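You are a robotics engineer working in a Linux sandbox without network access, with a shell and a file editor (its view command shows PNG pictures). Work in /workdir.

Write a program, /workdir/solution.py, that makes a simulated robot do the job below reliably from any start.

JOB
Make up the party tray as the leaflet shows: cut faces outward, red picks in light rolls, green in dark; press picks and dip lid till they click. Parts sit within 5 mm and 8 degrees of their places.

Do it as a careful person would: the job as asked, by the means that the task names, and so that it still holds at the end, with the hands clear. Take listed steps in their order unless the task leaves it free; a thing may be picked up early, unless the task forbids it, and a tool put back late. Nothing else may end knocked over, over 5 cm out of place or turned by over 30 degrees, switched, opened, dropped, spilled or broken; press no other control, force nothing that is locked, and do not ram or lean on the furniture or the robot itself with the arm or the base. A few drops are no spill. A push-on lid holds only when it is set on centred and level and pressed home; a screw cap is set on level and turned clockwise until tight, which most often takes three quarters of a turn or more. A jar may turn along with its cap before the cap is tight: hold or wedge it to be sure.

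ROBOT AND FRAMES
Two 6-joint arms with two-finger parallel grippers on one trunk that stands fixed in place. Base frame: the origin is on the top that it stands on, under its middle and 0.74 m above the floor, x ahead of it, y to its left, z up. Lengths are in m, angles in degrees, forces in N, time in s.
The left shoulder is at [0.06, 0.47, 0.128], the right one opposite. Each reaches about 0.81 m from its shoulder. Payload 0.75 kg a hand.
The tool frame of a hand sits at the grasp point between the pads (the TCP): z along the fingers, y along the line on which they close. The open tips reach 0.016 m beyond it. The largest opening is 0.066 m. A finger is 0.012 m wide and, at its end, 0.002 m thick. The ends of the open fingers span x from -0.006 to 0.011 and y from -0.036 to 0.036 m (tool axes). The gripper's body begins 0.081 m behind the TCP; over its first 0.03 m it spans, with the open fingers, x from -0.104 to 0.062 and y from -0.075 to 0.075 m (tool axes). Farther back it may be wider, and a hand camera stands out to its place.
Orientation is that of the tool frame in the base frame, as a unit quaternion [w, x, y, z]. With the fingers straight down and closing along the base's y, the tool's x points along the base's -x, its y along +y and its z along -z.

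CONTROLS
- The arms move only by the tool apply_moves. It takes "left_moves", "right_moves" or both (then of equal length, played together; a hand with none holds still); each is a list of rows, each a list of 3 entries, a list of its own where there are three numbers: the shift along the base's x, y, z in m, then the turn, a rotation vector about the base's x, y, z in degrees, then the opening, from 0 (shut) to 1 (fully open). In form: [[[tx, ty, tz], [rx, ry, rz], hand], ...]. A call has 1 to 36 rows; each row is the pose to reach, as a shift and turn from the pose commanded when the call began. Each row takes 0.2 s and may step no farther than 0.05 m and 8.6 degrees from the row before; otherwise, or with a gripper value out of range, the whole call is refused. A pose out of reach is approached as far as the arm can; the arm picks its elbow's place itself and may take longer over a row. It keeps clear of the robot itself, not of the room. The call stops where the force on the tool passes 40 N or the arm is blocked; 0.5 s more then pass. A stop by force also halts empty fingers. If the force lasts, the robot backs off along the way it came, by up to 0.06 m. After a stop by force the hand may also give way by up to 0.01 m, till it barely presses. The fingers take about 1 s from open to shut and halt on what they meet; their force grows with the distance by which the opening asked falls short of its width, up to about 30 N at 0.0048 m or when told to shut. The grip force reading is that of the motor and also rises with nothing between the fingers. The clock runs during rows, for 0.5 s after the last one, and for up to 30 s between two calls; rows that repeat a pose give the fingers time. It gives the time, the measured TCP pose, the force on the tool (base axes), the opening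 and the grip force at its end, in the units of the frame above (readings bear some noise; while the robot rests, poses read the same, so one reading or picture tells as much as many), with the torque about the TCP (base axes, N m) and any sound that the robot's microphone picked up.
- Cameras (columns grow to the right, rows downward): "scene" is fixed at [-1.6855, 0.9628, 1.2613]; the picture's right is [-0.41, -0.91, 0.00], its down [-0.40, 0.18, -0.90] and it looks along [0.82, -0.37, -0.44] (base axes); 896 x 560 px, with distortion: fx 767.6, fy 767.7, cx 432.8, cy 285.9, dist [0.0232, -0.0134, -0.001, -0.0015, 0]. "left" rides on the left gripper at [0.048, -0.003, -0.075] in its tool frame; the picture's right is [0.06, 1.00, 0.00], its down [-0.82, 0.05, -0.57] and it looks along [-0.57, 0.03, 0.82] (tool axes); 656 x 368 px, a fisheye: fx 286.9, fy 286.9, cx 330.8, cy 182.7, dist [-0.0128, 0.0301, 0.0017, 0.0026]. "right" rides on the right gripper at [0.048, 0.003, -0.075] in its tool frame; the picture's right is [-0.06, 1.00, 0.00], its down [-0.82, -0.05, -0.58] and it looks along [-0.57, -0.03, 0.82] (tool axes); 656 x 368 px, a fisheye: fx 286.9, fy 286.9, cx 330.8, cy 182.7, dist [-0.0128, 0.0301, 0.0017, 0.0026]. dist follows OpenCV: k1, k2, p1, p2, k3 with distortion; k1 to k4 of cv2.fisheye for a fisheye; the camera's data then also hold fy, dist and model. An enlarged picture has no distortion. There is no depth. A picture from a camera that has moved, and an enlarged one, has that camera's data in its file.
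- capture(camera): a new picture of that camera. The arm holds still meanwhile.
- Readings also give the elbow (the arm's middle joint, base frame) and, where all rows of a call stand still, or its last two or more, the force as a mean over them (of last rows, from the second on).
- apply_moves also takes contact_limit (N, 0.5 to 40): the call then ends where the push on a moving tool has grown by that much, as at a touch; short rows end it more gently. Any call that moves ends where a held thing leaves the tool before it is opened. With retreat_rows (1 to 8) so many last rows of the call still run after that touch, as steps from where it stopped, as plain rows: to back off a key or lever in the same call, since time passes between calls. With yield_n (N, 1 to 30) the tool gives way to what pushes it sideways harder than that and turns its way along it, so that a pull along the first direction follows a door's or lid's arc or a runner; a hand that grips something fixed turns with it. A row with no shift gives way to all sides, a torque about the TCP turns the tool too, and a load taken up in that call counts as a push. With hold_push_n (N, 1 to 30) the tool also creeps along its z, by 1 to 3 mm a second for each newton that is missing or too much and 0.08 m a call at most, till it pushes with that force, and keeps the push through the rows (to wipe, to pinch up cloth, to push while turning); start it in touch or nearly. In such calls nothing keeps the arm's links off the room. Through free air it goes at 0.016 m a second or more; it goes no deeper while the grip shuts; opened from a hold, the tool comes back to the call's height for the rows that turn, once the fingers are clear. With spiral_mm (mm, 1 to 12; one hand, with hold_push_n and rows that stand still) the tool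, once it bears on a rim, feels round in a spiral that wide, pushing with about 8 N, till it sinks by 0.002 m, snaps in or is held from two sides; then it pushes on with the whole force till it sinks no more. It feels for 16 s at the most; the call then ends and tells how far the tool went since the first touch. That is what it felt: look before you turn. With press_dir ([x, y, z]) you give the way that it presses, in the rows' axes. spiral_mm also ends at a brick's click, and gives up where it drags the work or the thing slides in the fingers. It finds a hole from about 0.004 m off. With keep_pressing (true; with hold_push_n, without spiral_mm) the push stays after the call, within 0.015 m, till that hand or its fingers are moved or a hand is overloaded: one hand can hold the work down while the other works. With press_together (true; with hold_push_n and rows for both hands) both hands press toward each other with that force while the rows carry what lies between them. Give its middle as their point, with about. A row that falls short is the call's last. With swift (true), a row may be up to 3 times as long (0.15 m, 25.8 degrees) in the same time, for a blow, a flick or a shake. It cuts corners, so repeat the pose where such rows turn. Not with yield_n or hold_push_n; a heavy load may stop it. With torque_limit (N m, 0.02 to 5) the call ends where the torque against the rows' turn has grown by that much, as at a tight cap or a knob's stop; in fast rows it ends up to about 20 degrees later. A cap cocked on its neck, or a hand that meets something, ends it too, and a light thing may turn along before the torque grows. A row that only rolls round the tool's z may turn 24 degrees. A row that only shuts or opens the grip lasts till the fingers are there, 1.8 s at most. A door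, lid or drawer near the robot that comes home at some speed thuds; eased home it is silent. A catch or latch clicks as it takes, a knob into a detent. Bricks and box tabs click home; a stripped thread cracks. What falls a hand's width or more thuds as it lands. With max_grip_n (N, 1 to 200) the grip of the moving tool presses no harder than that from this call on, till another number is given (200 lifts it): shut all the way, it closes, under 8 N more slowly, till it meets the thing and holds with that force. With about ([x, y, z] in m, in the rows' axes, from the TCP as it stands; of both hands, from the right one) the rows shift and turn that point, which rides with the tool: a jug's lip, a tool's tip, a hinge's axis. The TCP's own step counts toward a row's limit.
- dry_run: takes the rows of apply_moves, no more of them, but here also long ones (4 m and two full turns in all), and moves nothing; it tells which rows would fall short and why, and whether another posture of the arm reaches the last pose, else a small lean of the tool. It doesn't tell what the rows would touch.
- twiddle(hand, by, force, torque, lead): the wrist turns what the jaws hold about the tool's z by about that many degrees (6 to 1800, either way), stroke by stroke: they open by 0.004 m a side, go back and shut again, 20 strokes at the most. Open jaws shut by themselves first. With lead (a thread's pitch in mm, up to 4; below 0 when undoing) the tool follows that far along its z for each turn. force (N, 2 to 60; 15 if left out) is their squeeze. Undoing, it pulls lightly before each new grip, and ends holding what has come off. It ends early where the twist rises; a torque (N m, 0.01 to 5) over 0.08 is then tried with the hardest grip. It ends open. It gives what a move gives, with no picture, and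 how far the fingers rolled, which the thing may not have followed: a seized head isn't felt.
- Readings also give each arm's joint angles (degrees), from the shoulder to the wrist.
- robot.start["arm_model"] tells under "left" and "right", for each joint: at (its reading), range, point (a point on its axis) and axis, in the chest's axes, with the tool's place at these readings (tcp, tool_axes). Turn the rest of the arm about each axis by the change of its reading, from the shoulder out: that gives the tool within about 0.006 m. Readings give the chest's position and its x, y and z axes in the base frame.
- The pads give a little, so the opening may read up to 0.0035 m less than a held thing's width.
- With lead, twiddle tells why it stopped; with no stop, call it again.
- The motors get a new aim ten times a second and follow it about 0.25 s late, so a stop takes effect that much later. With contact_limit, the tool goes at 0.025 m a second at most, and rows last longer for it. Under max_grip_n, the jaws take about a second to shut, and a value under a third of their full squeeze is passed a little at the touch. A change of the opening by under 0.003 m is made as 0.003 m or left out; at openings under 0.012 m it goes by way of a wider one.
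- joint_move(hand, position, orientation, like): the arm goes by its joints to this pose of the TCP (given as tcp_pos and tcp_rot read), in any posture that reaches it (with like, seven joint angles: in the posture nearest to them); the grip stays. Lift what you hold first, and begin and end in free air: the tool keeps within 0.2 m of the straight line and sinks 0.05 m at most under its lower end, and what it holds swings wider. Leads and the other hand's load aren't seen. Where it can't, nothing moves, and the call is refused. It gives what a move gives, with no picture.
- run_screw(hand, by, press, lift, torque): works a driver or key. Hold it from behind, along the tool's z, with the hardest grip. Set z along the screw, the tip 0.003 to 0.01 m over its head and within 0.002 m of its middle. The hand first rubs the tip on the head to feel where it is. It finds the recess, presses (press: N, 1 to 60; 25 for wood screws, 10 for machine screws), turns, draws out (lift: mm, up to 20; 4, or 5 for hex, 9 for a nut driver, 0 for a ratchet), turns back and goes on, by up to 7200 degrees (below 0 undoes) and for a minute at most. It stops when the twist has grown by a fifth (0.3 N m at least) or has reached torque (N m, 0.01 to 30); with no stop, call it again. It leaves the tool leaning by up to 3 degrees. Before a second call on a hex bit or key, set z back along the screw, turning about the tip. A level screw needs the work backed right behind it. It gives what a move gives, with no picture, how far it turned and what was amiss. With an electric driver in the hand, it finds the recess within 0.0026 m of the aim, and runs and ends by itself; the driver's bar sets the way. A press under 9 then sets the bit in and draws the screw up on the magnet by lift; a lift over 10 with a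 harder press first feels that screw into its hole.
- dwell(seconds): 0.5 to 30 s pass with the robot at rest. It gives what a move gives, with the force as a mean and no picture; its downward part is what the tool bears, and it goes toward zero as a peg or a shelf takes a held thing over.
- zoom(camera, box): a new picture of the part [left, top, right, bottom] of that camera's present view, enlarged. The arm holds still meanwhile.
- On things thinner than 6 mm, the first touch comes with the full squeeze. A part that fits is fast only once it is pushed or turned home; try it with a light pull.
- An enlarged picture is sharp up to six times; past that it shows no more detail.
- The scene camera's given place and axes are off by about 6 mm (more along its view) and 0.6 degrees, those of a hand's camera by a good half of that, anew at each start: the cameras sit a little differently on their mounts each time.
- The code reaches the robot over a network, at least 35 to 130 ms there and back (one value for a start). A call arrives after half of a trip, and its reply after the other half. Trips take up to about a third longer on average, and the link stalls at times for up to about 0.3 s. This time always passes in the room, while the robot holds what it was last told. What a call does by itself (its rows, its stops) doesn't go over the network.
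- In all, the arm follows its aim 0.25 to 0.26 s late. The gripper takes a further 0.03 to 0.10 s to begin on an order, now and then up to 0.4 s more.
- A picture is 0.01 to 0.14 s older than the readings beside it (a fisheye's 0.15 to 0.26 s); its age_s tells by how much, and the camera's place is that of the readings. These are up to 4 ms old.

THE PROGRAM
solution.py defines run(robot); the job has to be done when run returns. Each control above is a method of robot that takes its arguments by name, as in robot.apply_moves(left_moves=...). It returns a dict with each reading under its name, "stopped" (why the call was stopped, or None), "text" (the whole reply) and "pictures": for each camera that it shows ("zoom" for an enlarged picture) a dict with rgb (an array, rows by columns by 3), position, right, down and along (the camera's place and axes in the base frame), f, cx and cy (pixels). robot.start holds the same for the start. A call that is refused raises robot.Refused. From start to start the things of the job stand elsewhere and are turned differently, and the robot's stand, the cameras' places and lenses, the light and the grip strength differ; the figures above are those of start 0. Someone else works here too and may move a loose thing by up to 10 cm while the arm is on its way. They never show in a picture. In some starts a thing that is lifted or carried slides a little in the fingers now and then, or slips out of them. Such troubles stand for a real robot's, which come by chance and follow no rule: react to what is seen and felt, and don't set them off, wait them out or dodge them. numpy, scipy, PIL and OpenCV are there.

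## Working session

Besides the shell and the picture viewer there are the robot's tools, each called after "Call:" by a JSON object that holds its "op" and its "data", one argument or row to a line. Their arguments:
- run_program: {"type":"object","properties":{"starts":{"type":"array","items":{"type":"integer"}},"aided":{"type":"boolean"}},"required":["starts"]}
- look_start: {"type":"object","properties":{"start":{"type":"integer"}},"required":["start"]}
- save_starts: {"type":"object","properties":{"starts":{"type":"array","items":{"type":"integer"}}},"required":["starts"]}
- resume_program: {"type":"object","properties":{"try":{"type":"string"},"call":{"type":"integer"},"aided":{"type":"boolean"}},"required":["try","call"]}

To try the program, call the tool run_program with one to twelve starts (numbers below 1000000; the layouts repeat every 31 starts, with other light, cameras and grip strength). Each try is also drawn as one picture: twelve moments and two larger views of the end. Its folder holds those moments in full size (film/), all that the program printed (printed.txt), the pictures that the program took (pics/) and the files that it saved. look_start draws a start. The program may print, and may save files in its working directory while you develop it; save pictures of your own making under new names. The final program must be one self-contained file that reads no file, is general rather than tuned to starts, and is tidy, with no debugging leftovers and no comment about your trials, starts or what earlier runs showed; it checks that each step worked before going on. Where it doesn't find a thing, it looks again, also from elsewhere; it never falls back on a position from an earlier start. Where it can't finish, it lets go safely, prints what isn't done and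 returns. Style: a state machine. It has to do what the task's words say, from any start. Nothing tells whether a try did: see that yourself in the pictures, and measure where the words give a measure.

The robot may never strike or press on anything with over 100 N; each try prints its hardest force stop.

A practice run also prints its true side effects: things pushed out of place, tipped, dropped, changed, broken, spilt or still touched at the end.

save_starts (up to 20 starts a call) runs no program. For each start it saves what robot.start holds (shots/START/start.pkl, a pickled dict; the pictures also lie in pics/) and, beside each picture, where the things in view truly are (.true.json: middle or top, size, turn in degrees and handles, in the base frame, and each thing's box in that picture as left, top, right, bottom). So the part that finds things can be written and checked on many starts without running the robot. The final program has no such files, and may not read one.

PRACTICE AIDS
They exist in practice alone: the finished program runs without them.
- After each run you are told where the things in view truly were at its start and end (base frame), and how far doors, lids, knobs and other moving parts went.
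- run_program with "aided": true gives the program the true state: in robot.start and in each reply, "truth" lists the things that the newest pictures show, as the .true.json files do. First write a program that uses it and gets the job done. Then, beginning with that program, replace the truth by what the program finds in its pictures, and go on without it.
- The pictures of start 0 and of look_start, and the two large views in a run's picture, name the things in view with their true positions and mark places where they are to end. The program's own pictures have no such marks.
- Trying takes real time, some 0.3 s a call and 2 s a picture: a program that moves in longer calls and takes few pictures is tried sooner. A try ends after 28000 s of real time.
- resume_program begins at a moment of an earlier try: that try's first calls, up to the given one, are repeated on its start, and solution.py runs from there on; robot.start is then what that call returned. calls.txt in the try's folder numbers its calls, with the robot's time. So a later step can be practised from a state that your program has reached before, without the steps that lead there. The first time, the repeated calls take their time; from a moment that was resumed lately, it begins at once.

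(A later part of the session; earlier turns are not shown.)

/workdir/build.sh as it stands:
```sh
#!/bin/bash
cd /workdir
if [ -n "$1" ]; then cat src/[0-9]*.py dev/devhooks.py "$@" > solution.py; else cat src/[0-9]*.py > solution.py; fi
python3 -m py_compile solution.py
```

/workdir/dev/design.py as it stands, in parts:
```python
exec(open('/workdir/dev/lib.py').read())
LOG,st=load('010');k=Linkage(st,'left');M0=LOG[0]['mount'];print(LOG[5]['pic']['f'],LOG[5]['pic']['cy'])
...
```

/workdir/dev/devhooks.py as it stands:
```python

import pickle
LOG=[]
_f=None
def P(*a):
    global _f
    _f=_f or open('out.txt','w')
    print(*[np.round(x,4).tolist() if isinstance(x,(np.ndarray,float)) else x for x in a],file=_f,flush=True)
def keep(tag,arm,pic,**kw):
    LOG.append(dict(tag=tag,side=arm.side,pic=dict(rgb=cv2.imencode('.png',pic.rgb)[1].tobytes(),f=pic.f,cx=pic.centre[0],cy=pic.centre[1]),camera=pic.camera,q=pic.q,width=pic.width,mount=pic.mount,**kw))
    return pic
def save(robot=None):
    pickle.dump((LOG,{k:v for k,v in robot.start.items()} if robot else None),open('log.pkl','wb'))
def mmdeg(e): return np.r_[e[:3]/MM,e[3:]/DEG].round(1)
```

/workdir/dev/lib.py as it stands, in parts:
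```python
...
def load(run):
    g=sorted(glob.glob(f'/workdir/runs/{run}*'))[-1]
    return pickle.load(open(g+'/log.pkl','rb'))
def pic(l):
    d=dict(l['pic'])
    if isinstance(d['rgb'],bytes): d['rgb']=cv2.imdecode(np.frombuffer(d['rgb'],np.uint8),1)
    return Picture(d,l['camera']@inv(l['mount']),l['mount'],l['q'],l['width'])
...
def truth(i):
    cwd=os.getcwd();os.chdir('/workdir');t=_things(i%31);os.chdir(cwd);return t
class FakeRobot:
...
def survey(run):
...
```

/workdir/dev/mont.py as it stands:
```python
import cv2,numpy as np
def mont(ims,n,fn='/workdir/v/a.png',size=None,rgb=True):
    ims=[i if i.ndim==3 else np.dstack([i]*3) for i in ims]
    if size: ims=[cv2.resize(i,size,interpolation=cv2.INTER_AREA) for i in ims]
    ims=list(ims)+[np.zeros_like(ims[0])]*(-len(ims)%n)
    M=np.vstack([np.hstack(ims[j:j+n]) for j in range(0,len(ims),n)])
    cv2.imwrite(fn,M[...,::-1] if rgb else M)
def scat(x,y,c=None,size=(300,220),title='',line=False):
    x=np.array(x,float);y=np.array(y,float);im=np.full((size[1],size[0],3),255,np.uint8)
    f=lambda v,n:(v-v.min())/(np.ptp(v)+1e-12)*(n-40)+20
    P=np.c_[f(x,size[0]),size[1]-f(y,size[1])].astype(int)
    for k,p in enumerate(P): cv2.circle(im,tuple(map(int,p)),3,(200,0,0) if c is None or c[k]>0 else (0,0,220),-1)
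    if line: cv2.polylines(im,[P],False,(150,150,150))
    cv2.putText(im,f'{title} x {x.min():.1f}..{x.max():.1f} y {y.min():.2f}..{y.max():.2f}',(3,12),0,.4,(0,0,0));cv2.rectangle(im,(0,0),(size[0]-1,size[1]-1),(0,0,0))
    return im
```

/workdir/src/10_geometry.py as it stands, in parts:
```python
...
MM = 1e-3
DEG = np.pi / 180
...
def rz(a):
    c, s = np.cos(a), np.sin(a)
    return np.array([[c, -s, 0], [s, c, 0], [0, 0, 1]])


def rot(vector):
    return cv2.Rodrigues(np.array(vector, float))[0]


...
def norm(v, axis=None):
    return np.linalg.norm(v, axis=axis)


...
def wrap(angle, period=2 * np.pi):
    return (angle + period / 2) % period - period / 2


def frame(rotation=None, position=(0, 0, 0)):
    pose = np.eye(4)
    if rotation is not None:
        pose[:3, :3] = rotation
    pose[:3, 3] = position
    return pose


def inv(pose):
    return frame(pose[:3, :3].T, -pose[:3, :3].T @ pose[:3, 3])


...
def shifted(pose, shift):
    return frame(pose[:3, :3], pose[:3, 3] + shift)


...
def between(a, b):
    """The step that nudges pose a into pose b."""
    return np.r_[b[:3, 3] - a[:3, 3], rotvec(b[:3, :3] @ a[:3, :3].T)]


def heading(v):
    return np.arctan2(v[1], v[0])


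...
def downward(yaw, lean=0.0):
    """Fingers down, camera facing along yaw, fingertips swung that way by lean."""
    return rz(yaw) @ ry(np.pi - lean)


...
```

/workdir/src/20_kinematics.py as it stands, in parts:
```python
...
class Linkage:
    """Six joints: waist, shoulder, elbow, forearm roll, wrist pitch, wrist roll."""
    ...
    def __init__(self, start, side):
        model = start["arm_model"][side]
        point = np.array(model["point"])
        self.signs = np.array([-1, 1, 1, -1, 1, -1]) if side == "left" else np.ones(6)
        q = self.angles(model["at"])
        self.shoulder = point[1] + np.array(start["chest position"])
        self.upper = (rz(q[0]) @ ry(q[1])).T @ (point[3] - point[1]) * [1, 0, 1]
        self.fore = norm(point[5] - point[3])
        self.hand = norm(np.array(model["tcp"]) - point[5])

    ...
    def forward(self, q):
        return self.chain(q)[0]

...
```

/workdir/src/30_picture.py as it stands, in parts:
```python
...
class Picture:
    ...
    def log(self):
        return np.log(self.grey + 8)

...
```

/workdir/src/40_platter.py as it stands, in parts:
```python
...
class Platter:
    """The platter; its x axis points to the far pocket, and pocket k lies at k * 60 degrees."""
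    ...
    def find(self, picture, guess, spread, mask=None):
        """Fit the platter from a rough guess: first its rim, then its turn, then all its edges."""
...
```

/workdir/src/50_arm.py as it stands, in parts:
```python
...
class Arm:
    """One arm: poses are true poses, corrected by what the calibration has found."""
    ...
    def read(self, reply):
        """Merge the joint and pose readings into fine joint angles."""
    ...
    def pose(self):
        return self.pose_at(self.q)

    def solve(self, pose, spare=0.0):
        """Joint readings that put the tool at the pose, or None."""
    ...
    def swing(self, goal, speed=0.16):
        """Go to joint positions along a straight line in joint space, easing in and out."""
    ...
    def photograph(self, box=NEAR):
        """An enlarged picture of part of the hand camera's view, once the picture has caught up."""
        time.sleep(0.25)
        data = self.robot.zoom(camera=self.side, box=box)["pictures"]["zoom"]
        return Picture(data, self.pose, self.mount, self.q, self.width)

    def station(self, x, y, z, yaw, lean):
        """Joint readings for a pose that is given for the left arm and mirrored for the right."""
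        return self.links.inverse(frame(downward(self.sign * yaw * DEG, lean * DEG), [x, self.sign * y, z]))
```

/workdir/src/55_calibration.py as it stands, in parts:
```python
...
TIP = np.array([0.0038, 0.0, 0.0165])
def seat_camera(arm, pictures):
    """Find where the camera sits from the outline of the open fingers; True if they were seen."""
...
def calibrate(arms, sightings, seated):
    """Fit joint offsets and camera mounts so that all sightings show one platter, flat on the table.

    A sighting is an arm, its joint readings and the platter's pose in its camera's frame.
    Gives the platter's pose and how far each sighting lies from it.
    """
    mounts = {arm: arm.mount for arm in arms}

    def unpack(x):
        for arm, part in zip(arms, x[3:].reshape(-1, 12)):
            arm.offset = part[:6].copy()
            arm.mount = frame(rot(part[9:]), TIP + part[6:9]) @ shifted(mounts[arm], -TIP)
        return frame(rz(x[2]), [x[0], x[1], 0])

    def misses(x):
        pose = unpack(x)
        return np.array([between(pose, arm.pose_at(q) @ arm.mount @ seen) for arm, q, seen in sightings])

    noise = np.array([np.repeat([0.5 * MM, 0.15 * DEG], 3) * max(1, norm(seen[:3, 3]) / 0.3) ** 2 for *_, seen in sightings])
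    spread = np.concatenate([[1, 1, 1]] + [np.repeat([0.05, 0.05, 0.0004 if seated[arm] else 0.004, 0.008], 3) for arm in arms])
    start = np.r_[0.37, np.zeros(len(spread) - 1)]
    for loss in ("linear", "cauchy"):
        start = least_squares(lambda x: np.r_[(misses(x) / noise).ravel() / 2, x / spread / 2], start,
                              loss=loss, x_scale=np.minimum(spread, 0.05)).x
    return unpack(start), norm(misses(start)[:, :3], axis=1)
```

View /workdir/v/a.png

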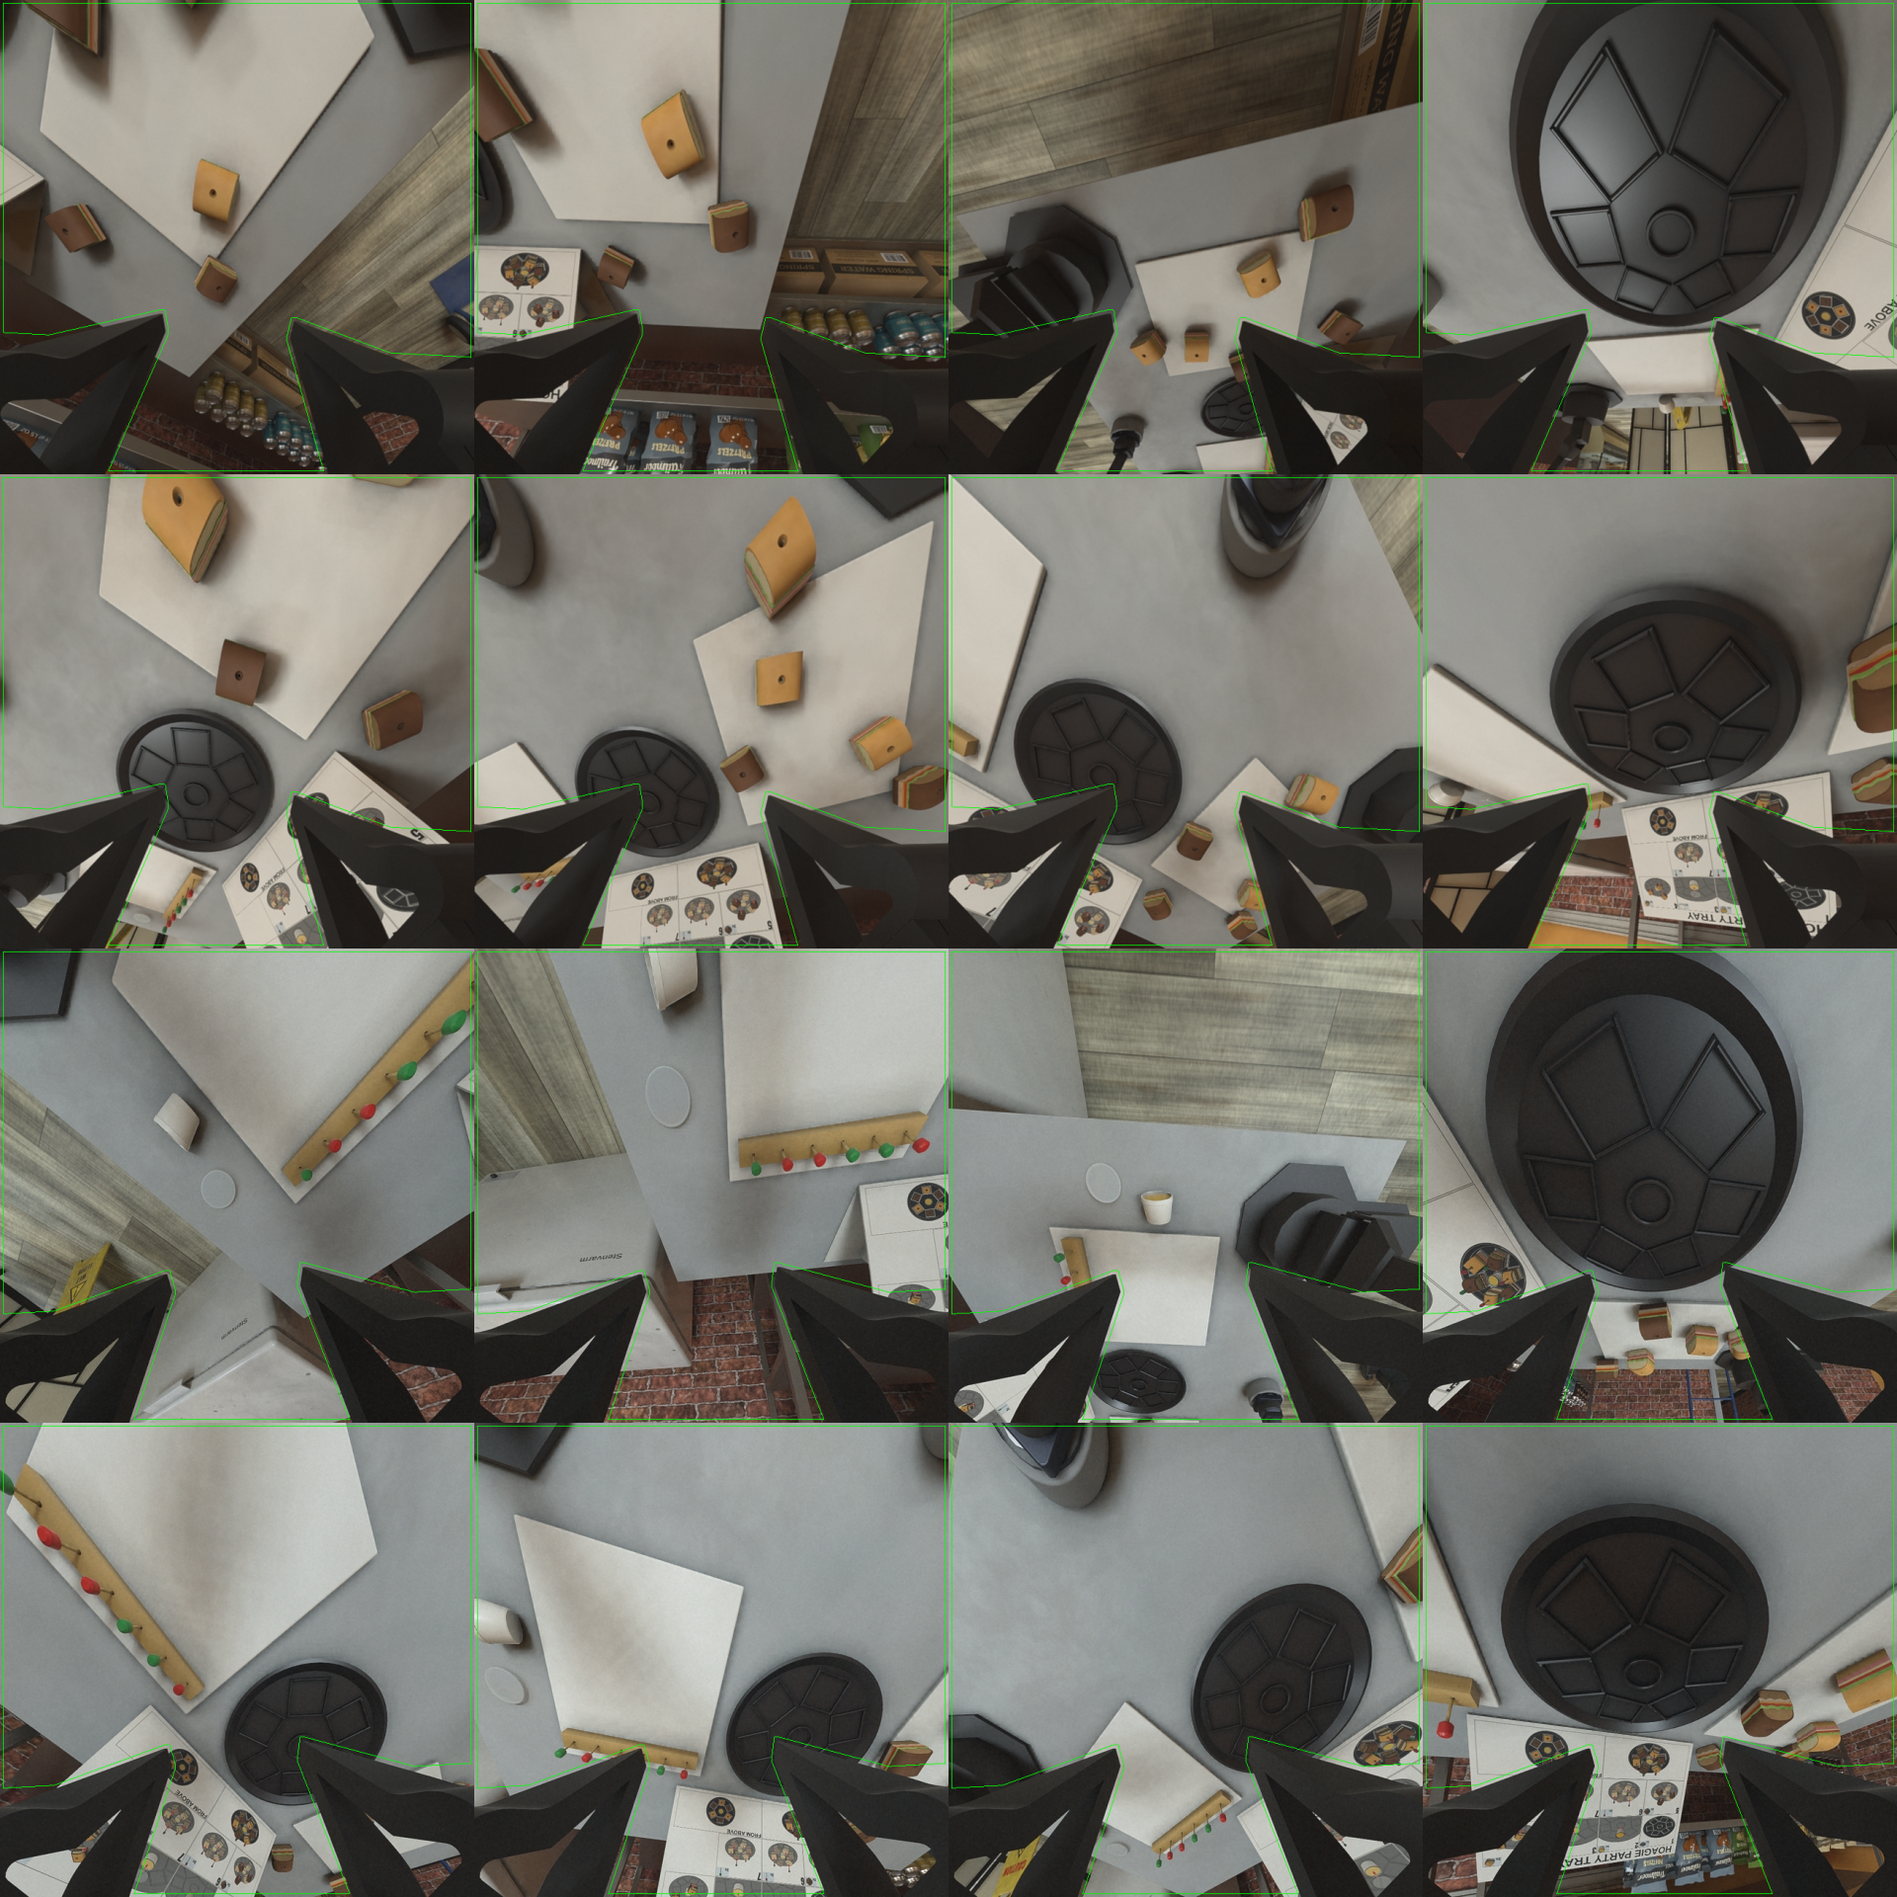

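```bash
cd /workdir/dev; sed -i "s|g=sorted(glob.glob(f'/workdir/runs/{run}\*'))\[-1\]|g=sorted(glob.glob(f'/workdir/runs/{run}*'))[0]|" lib.py; rm cache/*; cat > t1.py <<'E'
exec(open('/workdir/dev/lib.py').read())
out=[]
for i in(0,1,6,8,12,16,23,26):
    LOG,st=load(f'013_start{i}');pl=Platter()
    arms={s:Arm(FakeRobot(st),s) for s in('left','right')};pics={s:[pic(l) for l in LOG if l['side']==s] for s in arms}
    seated={a:seat_camera(a,pics[s]) for s,a in arms.items()};S=[]
    for s,a in arms.items():
        for p in pics[s][2:]:
            p.mount=a.mount;f=pl.find(p,frame(None,[.37,0,0]),[.05]*3+[.1,.1,.2])
            if f.share>.55 and f.count>60: S.append((s,p.q,inv(p.camera)@f.pose))
    t=[t for t in truth(i) if 'platter' in t['name']][0]
    out.append((i,{s:(a.links,a.mount) for s,a in arms.items()},S,t,st['chest position']))
pickle.dump([(i,{s:(k.__dict__,m) for s,(k,m) in A.items()},S,t,c) for i,A,S,t,c in out],open('s13.pkl','wb'))
E
python3 t1.py; cat > t2.py <<'E'
exec(open('/workdir/dev/lib.py').read())
for i,A,S,t,c in pickle.load(open('s13.pkl','rb')):
    K={}
    for s in A: K[s]=Linkage.__new__(Linkage);K[s].__dict__=A[s][0]
    noise=np.array([np.repeat([0.5*MM,0.15*DEG],3)*max(1,norm(z[:3,3])/0.3)**2 for *_,z in S])
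    def miss(x):
        O=frame(rz(x[2]+(t['yaw']+90)*DEG),[x[0]+t['centre'][0],x[1]+t['centre'][1],0]);pa=dict(zip(A,x[3:].reshape(2,12)))
        return np.array([between(O,K[s].forward(q+pa[s][:6])@frame(rot(pa[s][9:]),TIP+pa[s][6:9])@shifted(A[s][1],-TIP)@z) for s,q,z in S])
    for pp,j23 in((1,.05),(1,.006),(.0003,.05)):
        sp=np.r_[pp,pp,1,np.tile([.03,j23,j23,.05,.05,.07,.0004,.0004,.0004,.008,.008,.008],2)]
        r=least_squares(lambda x:np.r_[(miss(x)/noise).ravel(),x/sp]/2,np.zeros(27),x_scale=np.minimum(sp,.05));x=r.x
        print(i,len(S),'cost %.1f'%(r.cost*8),(x[:2]*1e3).round(1),(x[3:9]/DEG).round(1),(x[15:21]/DEG).round(1),np.round(c,4) if pp<1 else '')
E
python3 t2.py
```

```text
0 12 cost 16.6 [-2.5 -0.2] [ 0.3  0.2 -0.3 -0.2  1.9 -0.2] [ 1.8  0.1 -0.3 -3.7 -0.6 -1.2] 
0 12 cost 17.8 [-2.9 -0.1] [ 0.3  0.1 -0.2 -0.2  1.8 -0.2] [ 1.9  0.1 -0.2 -3.7 -0.6 -1.2] 
0 12 cost 21.4 [-0.2 -0. ] [ 0.6  0.3 -0.5 -0.2  1.9 -0. ] [ 1.6  0.3 -0.5 -3.7 -0.6 -1.4] [-0.    -0.     0.128]
1 11 cost 35.1 [-2.5 -4.8] [ 0.6  0.4 -1.  -2.1  1.6  2. ] [ 0.9 -0.2  0.7 -3.1  0.4  1.1] 
1 11 cost 41.5 [-2.9 -3.4] [ 0.6  0.1 -0.5 -2.   1.5  1.9] [ 1.   0.   0.4 -3.1  0.5  1.1] 
1 11 cost 60.5 [-0.2 -0.4] [ 0.9 -0.  -0.4 -2.   1.5  2. ] [ 0.8  0.5 -0.2 -3.   0.4  0.7] [ 0.    -0.     0.128]
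6 11 cost 33.3 [ 1.3 -5.2] [ 0.1  0.1 -0.6 -1.7 -0.7  5.4] [-0.2 -0.4  0.4 -0.9  0.5  2.3] 
6 11 cost 36.3 [ 1.4 -4.2] [ 0.1 -0.1 -0.4 -1.7 -0.8  5.4] [-0.1 -0.2  0.2 -0.8  0.6  2.3] 
6 11 cost 58.4 [ 0.1 -0.4] [ 0.1 -0.6  0.3 -1.6 -0.9  5.2] [ 0.1  0.2 -0.3 -0.8  0.6  2.2] [-0.    -0.     0.128]
8 12 cost 29.1 [ 5.3 -3.3] [ 1.3  0.1 -0.4 -3.7 -1.   4. ] [ 0.1 -0.2 -0.  -1.  -1.   3.5] 
8 12 cost 30.1 [ 5.1 -2.9] [ 1.3 -0.  -0.2 -3.7 -1.   4. ] [ 0.2 -0.2 -0.1 -1.  -1.   3.5] 
8 12 cost 59.0 [ 0.4 -0.3] [ 1.  -0.7  0.6 -3.6 -1.   3.5] [ 0.7 -0.2 -0.1 -1.  -0.9  3.8] [ 0.    -0.     0.128]
12 12 cost 51.7 [-3.7 -1.1] [ 0.6 -0.4  0.4 -2.2  0.5  3.7] [-1.2 -0.1 -0.5  2.7  2.9  5.9] 
12 12 cost 54.3 [-3.5 -1.8] [ 0.6 -0.2  0.1 -2.2  0.6  3.7] [-1.3 -0.2 -0.3  2.7  2.8  5.9] 
12 12 cost 63.4 [-0.3 -0.1] [ 0.9 -0.3  0.2 -2.2  0.5  3.9] [-1.5  0.3 -0.9  2.7  2.9  5.6] [ 0.    -0.     0.128]
16 11 cost 34.0 [5.  4.4] [ 0.5 -0.1 -0.1  0.4  0.6  1.6] [-0.1 -0.4  0.2  2.1 -2.4  4.4] 
16 11 cost 35.1 [5.2 4.7] [ 0.6 -0.1 -0.1  0.4  0.5  1.7] [-0.2 -0.3  0.   2.1 -2.3  4.4] 
16 11 cost 70.8 [0.4 0.4] [ 0.   0.1 -0.4  0.4  0.6  1.4] [ 0.1 -1.2  1.2  2.  -2.4  4.9] [ 0.    -0.     0.128]
23 10 cost 14.0 [4.4 2.1] [-0.9 -0.2  0.4  2.9 -2.  -1.5] [-0.4 -0.  -0.2  1.4 -1.2  2.3] 
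23 10 cost 15.1 [4.7 1.5] [-0.9 -0.   0.2  2.8 -2.  -1.5] [-0.5 -0.1 -0.1  1.4 -1.2  2.2] 
23 10 cost 31.8 [0.3 0.2] [-1.3 -0.2  0.5  2.9 -2.  -1.7] [-0.1 -0.6  0.5  1.3 -1.2  2.6] [ 0.    -0.     0.128]
26 11 cost 16.2 [ 3.1 -3.6] [-0.7  0.4 -0.2  0.5 -2.   2.4] [-0.6 -0.3  0.4  0.1  0.1  0.9] 
26 11 cost 17.8 [ 3.1 -2.9] [-0.7  0.2 -0.   0.5 -2.1  2.4] [-0.6 -0.1  0.2  0.1  0.2  0.9] 
26 11 cost 33.6 [ 0.2 -0.3] [-0.9 -0.3  0.6  0.6 -2.1  2. ] [-0.2 -0.1  0.1  0.2  0.2  0.9] [0.    0.    0.128]
```

```bash
cd /workdir/dev
sed -i 's/np.repeat(\[0.05, 0.05, 0.0004 if seated\[arm\] else 0.004, 0.008\], 3) for arm in arms/np.r_[JOINT_SPREAD, np.repeat([0.0004 if seated[arm] else 0.004, 0.008], 3)] for arm in arms/; s/^TIP = .*/&\nJOINT_SPREAD = np.array([1.5, 0.6, 0.8, 3, 3, 4]) * DEG/' ../src/55_calibration.py
cat > t1.py <<'E'
exec(open('/workdir/dev/lib.py').read())
L=pickle.load(open('../runs/006_start3/log.pkl','rb'))
L=[l for l in L if 'pic' in l];print([l['tag'] for l in L])
mont([l['pic']['rgb'] for l in L][:24],6,size=(328,328))
E
python3 t1.py
```

```text
['dark', 'darkz', 'dark', 'darkz', 'dark', 'darkz', 'dark', 'darkz', 'dark', 'darkz', 'dark', 'darkz', 'light', 'lightz', 'light', 'lightz', 'light', 'lightz', 'light', 'lightz', 'cup', 'cupz', 'cup', 'cupz', 'cup', 'cupz', 'lid', 'lidz', 'lid', 'lidz', 'lid', 'lidz', 'pick', 'pickz', 'pick', 'pickz', 'pick', 'pickz', 'plat', 'platz', 'plat', 'platz', 'plat', 'platz', 'plat', 'platz']
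```

View /workdir/v/a.png

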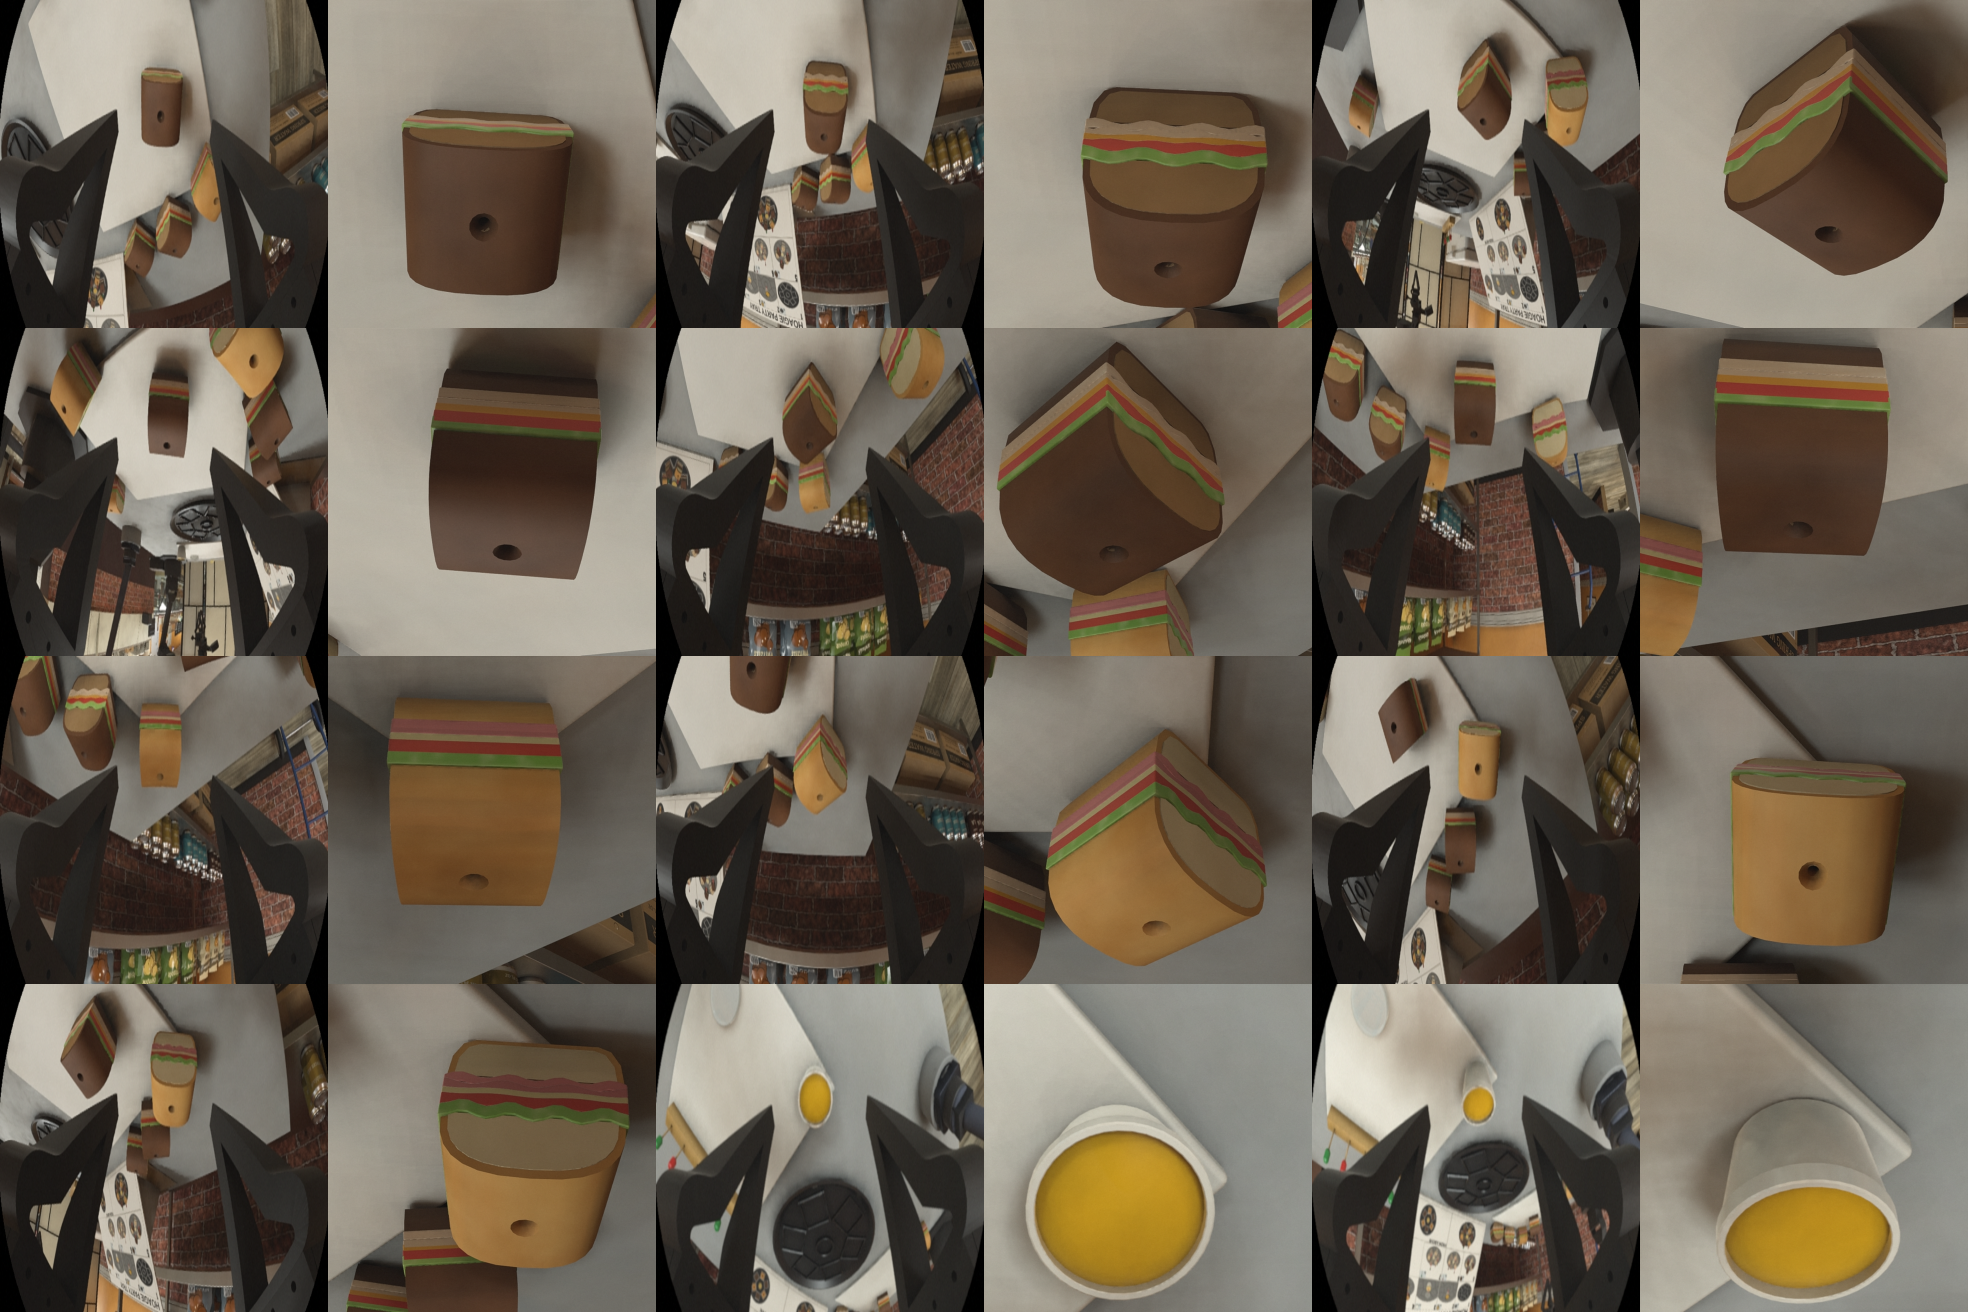

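```bash
cd /workdir; cat > dev/boot.py <<'E'
VIEWS=((0.41,0.49,0.33,40,5),(0.41,0.48,0.33,0,20),(0.26,0.50,0.33,-100,0),(0.38,0.05,0.18,-100,20),(0.40,0.17,0.29,-60,0),(0.30,0.20,0.31,-20,0),(0.24,0.08,0.30,40,0),(0.26,0.06,0.18,-30,40))
park=lambda A:A.swing(A.station(.26,.52,.26,0,0))
def boot(robot):
    arms=Arm(robot,'left'),Arm(robot,'right');pl=Platter();S=[];seated={}
    for A in arms: park(A)
    for A in arms:
        pics=[]
        for v in VIEWS:
            A.swing(A.station(*v));pics.append(keep('survey',A,A.photograph(Arm.WIDE)))
        park(A);seated[A]=seat_camera(A,pics)
        for p in pics[3:]:
            p.mount=A.mount;f=pl.find(p,frame(None,[.37,0,0]),[.05]*3+[.1,.1,.2])
            if f.share>.55: S.append((A,p.q,inv(p.camera)@f.pose))
    pl.pose,miss=calibrate(arms,S,seated);P(miss)
    tr=[t for t in robot.start['truth'] if 'platter' in t['name']][0]
    shift=(pl.pose[:3,3]-tr['centre'])*[1,1,0]
    T={}
    for t in robot.start['truth']: T.setdefault(t['name'].split()[0],[]).append(dict(t,c=np.array(t['centre'])+shift))
    return arms[0],arms[1],pl,T
def viewpose(A,c,yaw,lean,d,ahead=15):
    R=downward(yaw*DEG,lean*DEG)
    return frame(R,c-d*R@[-np.sin(ahead*DEG),0,np.cos(ahead*DEG)]-R@A.mount[:3,3])
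def hop(A,T):
    q=A.solve(T)
    if q is None: return False
    up=lambda T:A.solve(frame(T[:3,:3],[T[0,3],T[1,3],max(T[2,3],.17)]))
    for g in(up(A.pose),up(T),q):
        if g is not None: A.swing(g)
    return True
E
cat > dev/e9.py <<'E'
def run(robot):
    L,R,pl,T=boot(robot)
    todo=[(L,'turkey',T['turkey'][0]),(L,'ham',T['ham'][2]),(R,'cup',T['honey'][0]),(R,'lid',T['dip'][0]),(R,'pick',T['bead'][2])]
    for A,tag,t in todo:
        c=t['c']+[0,0,.01*(tag=='pick')];az=heading(c-A.links.shoulder)/DEG
        y0=wrap(t['yaw']-az,90)+az
        for yaw,lean,d in((y0,0,.19),(y0,45,.2),(y0+90,40,.2),(y0-90,40,.2),(y0+45,25,.19),(y0-45,25,.19),(y0+150,0,.19),(y0-120,10,.19),(y0+90,0,.19)):
            M=viewpose(A,c,yaw,lean,d)
            if M[2,3]<.09 or not hop(A,M): continue
            keep(tag,A,A.photograph([250,10,410,150]),c=t['c'],yaw=t['yaw'])
        park(A)
    save(robot)
E
./build.sh dev/boot.py dev/e9.py
```

```text
(no output)
```

Call:
{"op": "run_program", "data": {
  "starts": [3],
  "aided": true
}}

```text
start 3: the program ran to its end; ended at 643 s after 240 calls; force stops 0; side effects: none; picture: runs/014_start3/film.png
truly, at the start (base frame, m): party platter middle [0.373, 0.026, 0.008], turned -86.0 degrees; ham hoagie portion middle [0.253, 0.515, 0.035], turned -163.0 degrees; turkey hoagie portion middle [0.369, 0.432, 0.038], turned -113.0 degrees; ham hoagie portion middle [0.476, 0.487, 0.038], turned 43.0 degrees; turkey hoagie portion middle [0.517, 0.401, 0.034], turned 131.0 degrees; ham hoagie portion middle [0.143, 0.296, 0.028], turned 74.0 degrees; turkey hoagie portion middle [0.534, 0.313, 0.028], turned -56.0 degrees; honey mustard dip middle [0.211, -0.18, 0.03], turned 39.0 degrees; bead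 pick middle [0.463, -0.189, 0.046], turned -91.0 degrees; bead pick middle [0.462, -0.231, 0.046], turned -91.0 degrees; bead pick middle [0.461, -0.315, 0.046], turned -91.0 degrees; bead pick middle [0.462, -0.273, 0.046], turned -91.0 degrees; bead pick middle [0.461, -0.357, 0.046], turned -91.0 degrees; bead pick middle [0.461, -0.399, 0.046], turned -91.0 degrees; dip lid middle [0.248, -0.357, 0.015], turned 59.0 degrees; cutting board middle [0.346, -0.292, 0.016], turned -91.0 degrees
truly, at the end (base frame, m): party platter middle [0.373, 0.026, 0.008], turned -86.0 degrees; ham hoagie portion middle [0.253, 0.515, 0.035], turned -163.0 degrees; turkey hoagie portion middle [0.369, 0.432, 0.038], turned -113.0 degrees; ham hoagie portion middle [0.476, 0.487, 0.038], turned 43.0 degrees; turkey hoagie portion middle [0.517, 0.401, 0.034], turned 131.0 degrees; ham hoagie portion middle [0.143, 0.296, 0.028], turned 74.0 degrees; turkey hoagie portion middle [0.534, 0.313, 0.028], turned -56.0 degrees; honey mustard dip middle [0.211, -0.18, 0.03], turned 39.0 degrees; bead pick middle [0.463, -0.189, 0.046], turned -91.0 degrees; bead pick middle [0.462, -0.231, 0.046], turned -91.0 degrees; bead pick middle [0.461, -0.315, 0.046], turned -91.0 degrees; bead pick middle [0.462, -0.273, 0.046], turned -91.0 degrees; bead pick middle [0.461, -0.357, 0.046], turned -91.0 degrees; bead pick middle [0.461, -0.399, 0.046], turned -91.0 degrees; dip lid middle [0.248, -0.357, 0.015], turned 59.0 degrees; cutting board middle [0.334, 0.362, 0.005], turned -89.0 degrees
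```

```bash
cd /workdir/dev; cat ../runs/014_start3/out.txt; cat > t1.py <<'E'
exec(open('/workdir/dev/lib.py').read())
LOG,st=load('014');L=[l for l in LOG if l['tag']!='survey'];print([l['tag'] for l in L],L[0]['pic']['f'])
mont([pic(l).rgb for l in L],7,size=(282,282))
E
python3 t1.py
```

```text
[0.0003, 0.001, 0.0011, 0.0009, 0.0004, 0.0011, 0.0004, 0.0002, 0.0006]
['turkey', 'turkey', 'turkey', 'turkey', 'turkey', 'turkey', 'turkey', 'turkey', 'turkey', 'ham', 'ham', 'ham', 'ham', 'ham', 'ham', 'ham', 'ham', 'cup', 'cup', 'cup', 'cup', 'cup', 'cup', 'cup', 'cup', 'cup', 'lid', 'lid', 'lid', 'lid', 'lid', 'lid', 'lid', 'lid', 'pick', 'pick', 'pick', 'pick', 'pick', 'pick', 'pick', 'pick', 'pick'] 998.8
```

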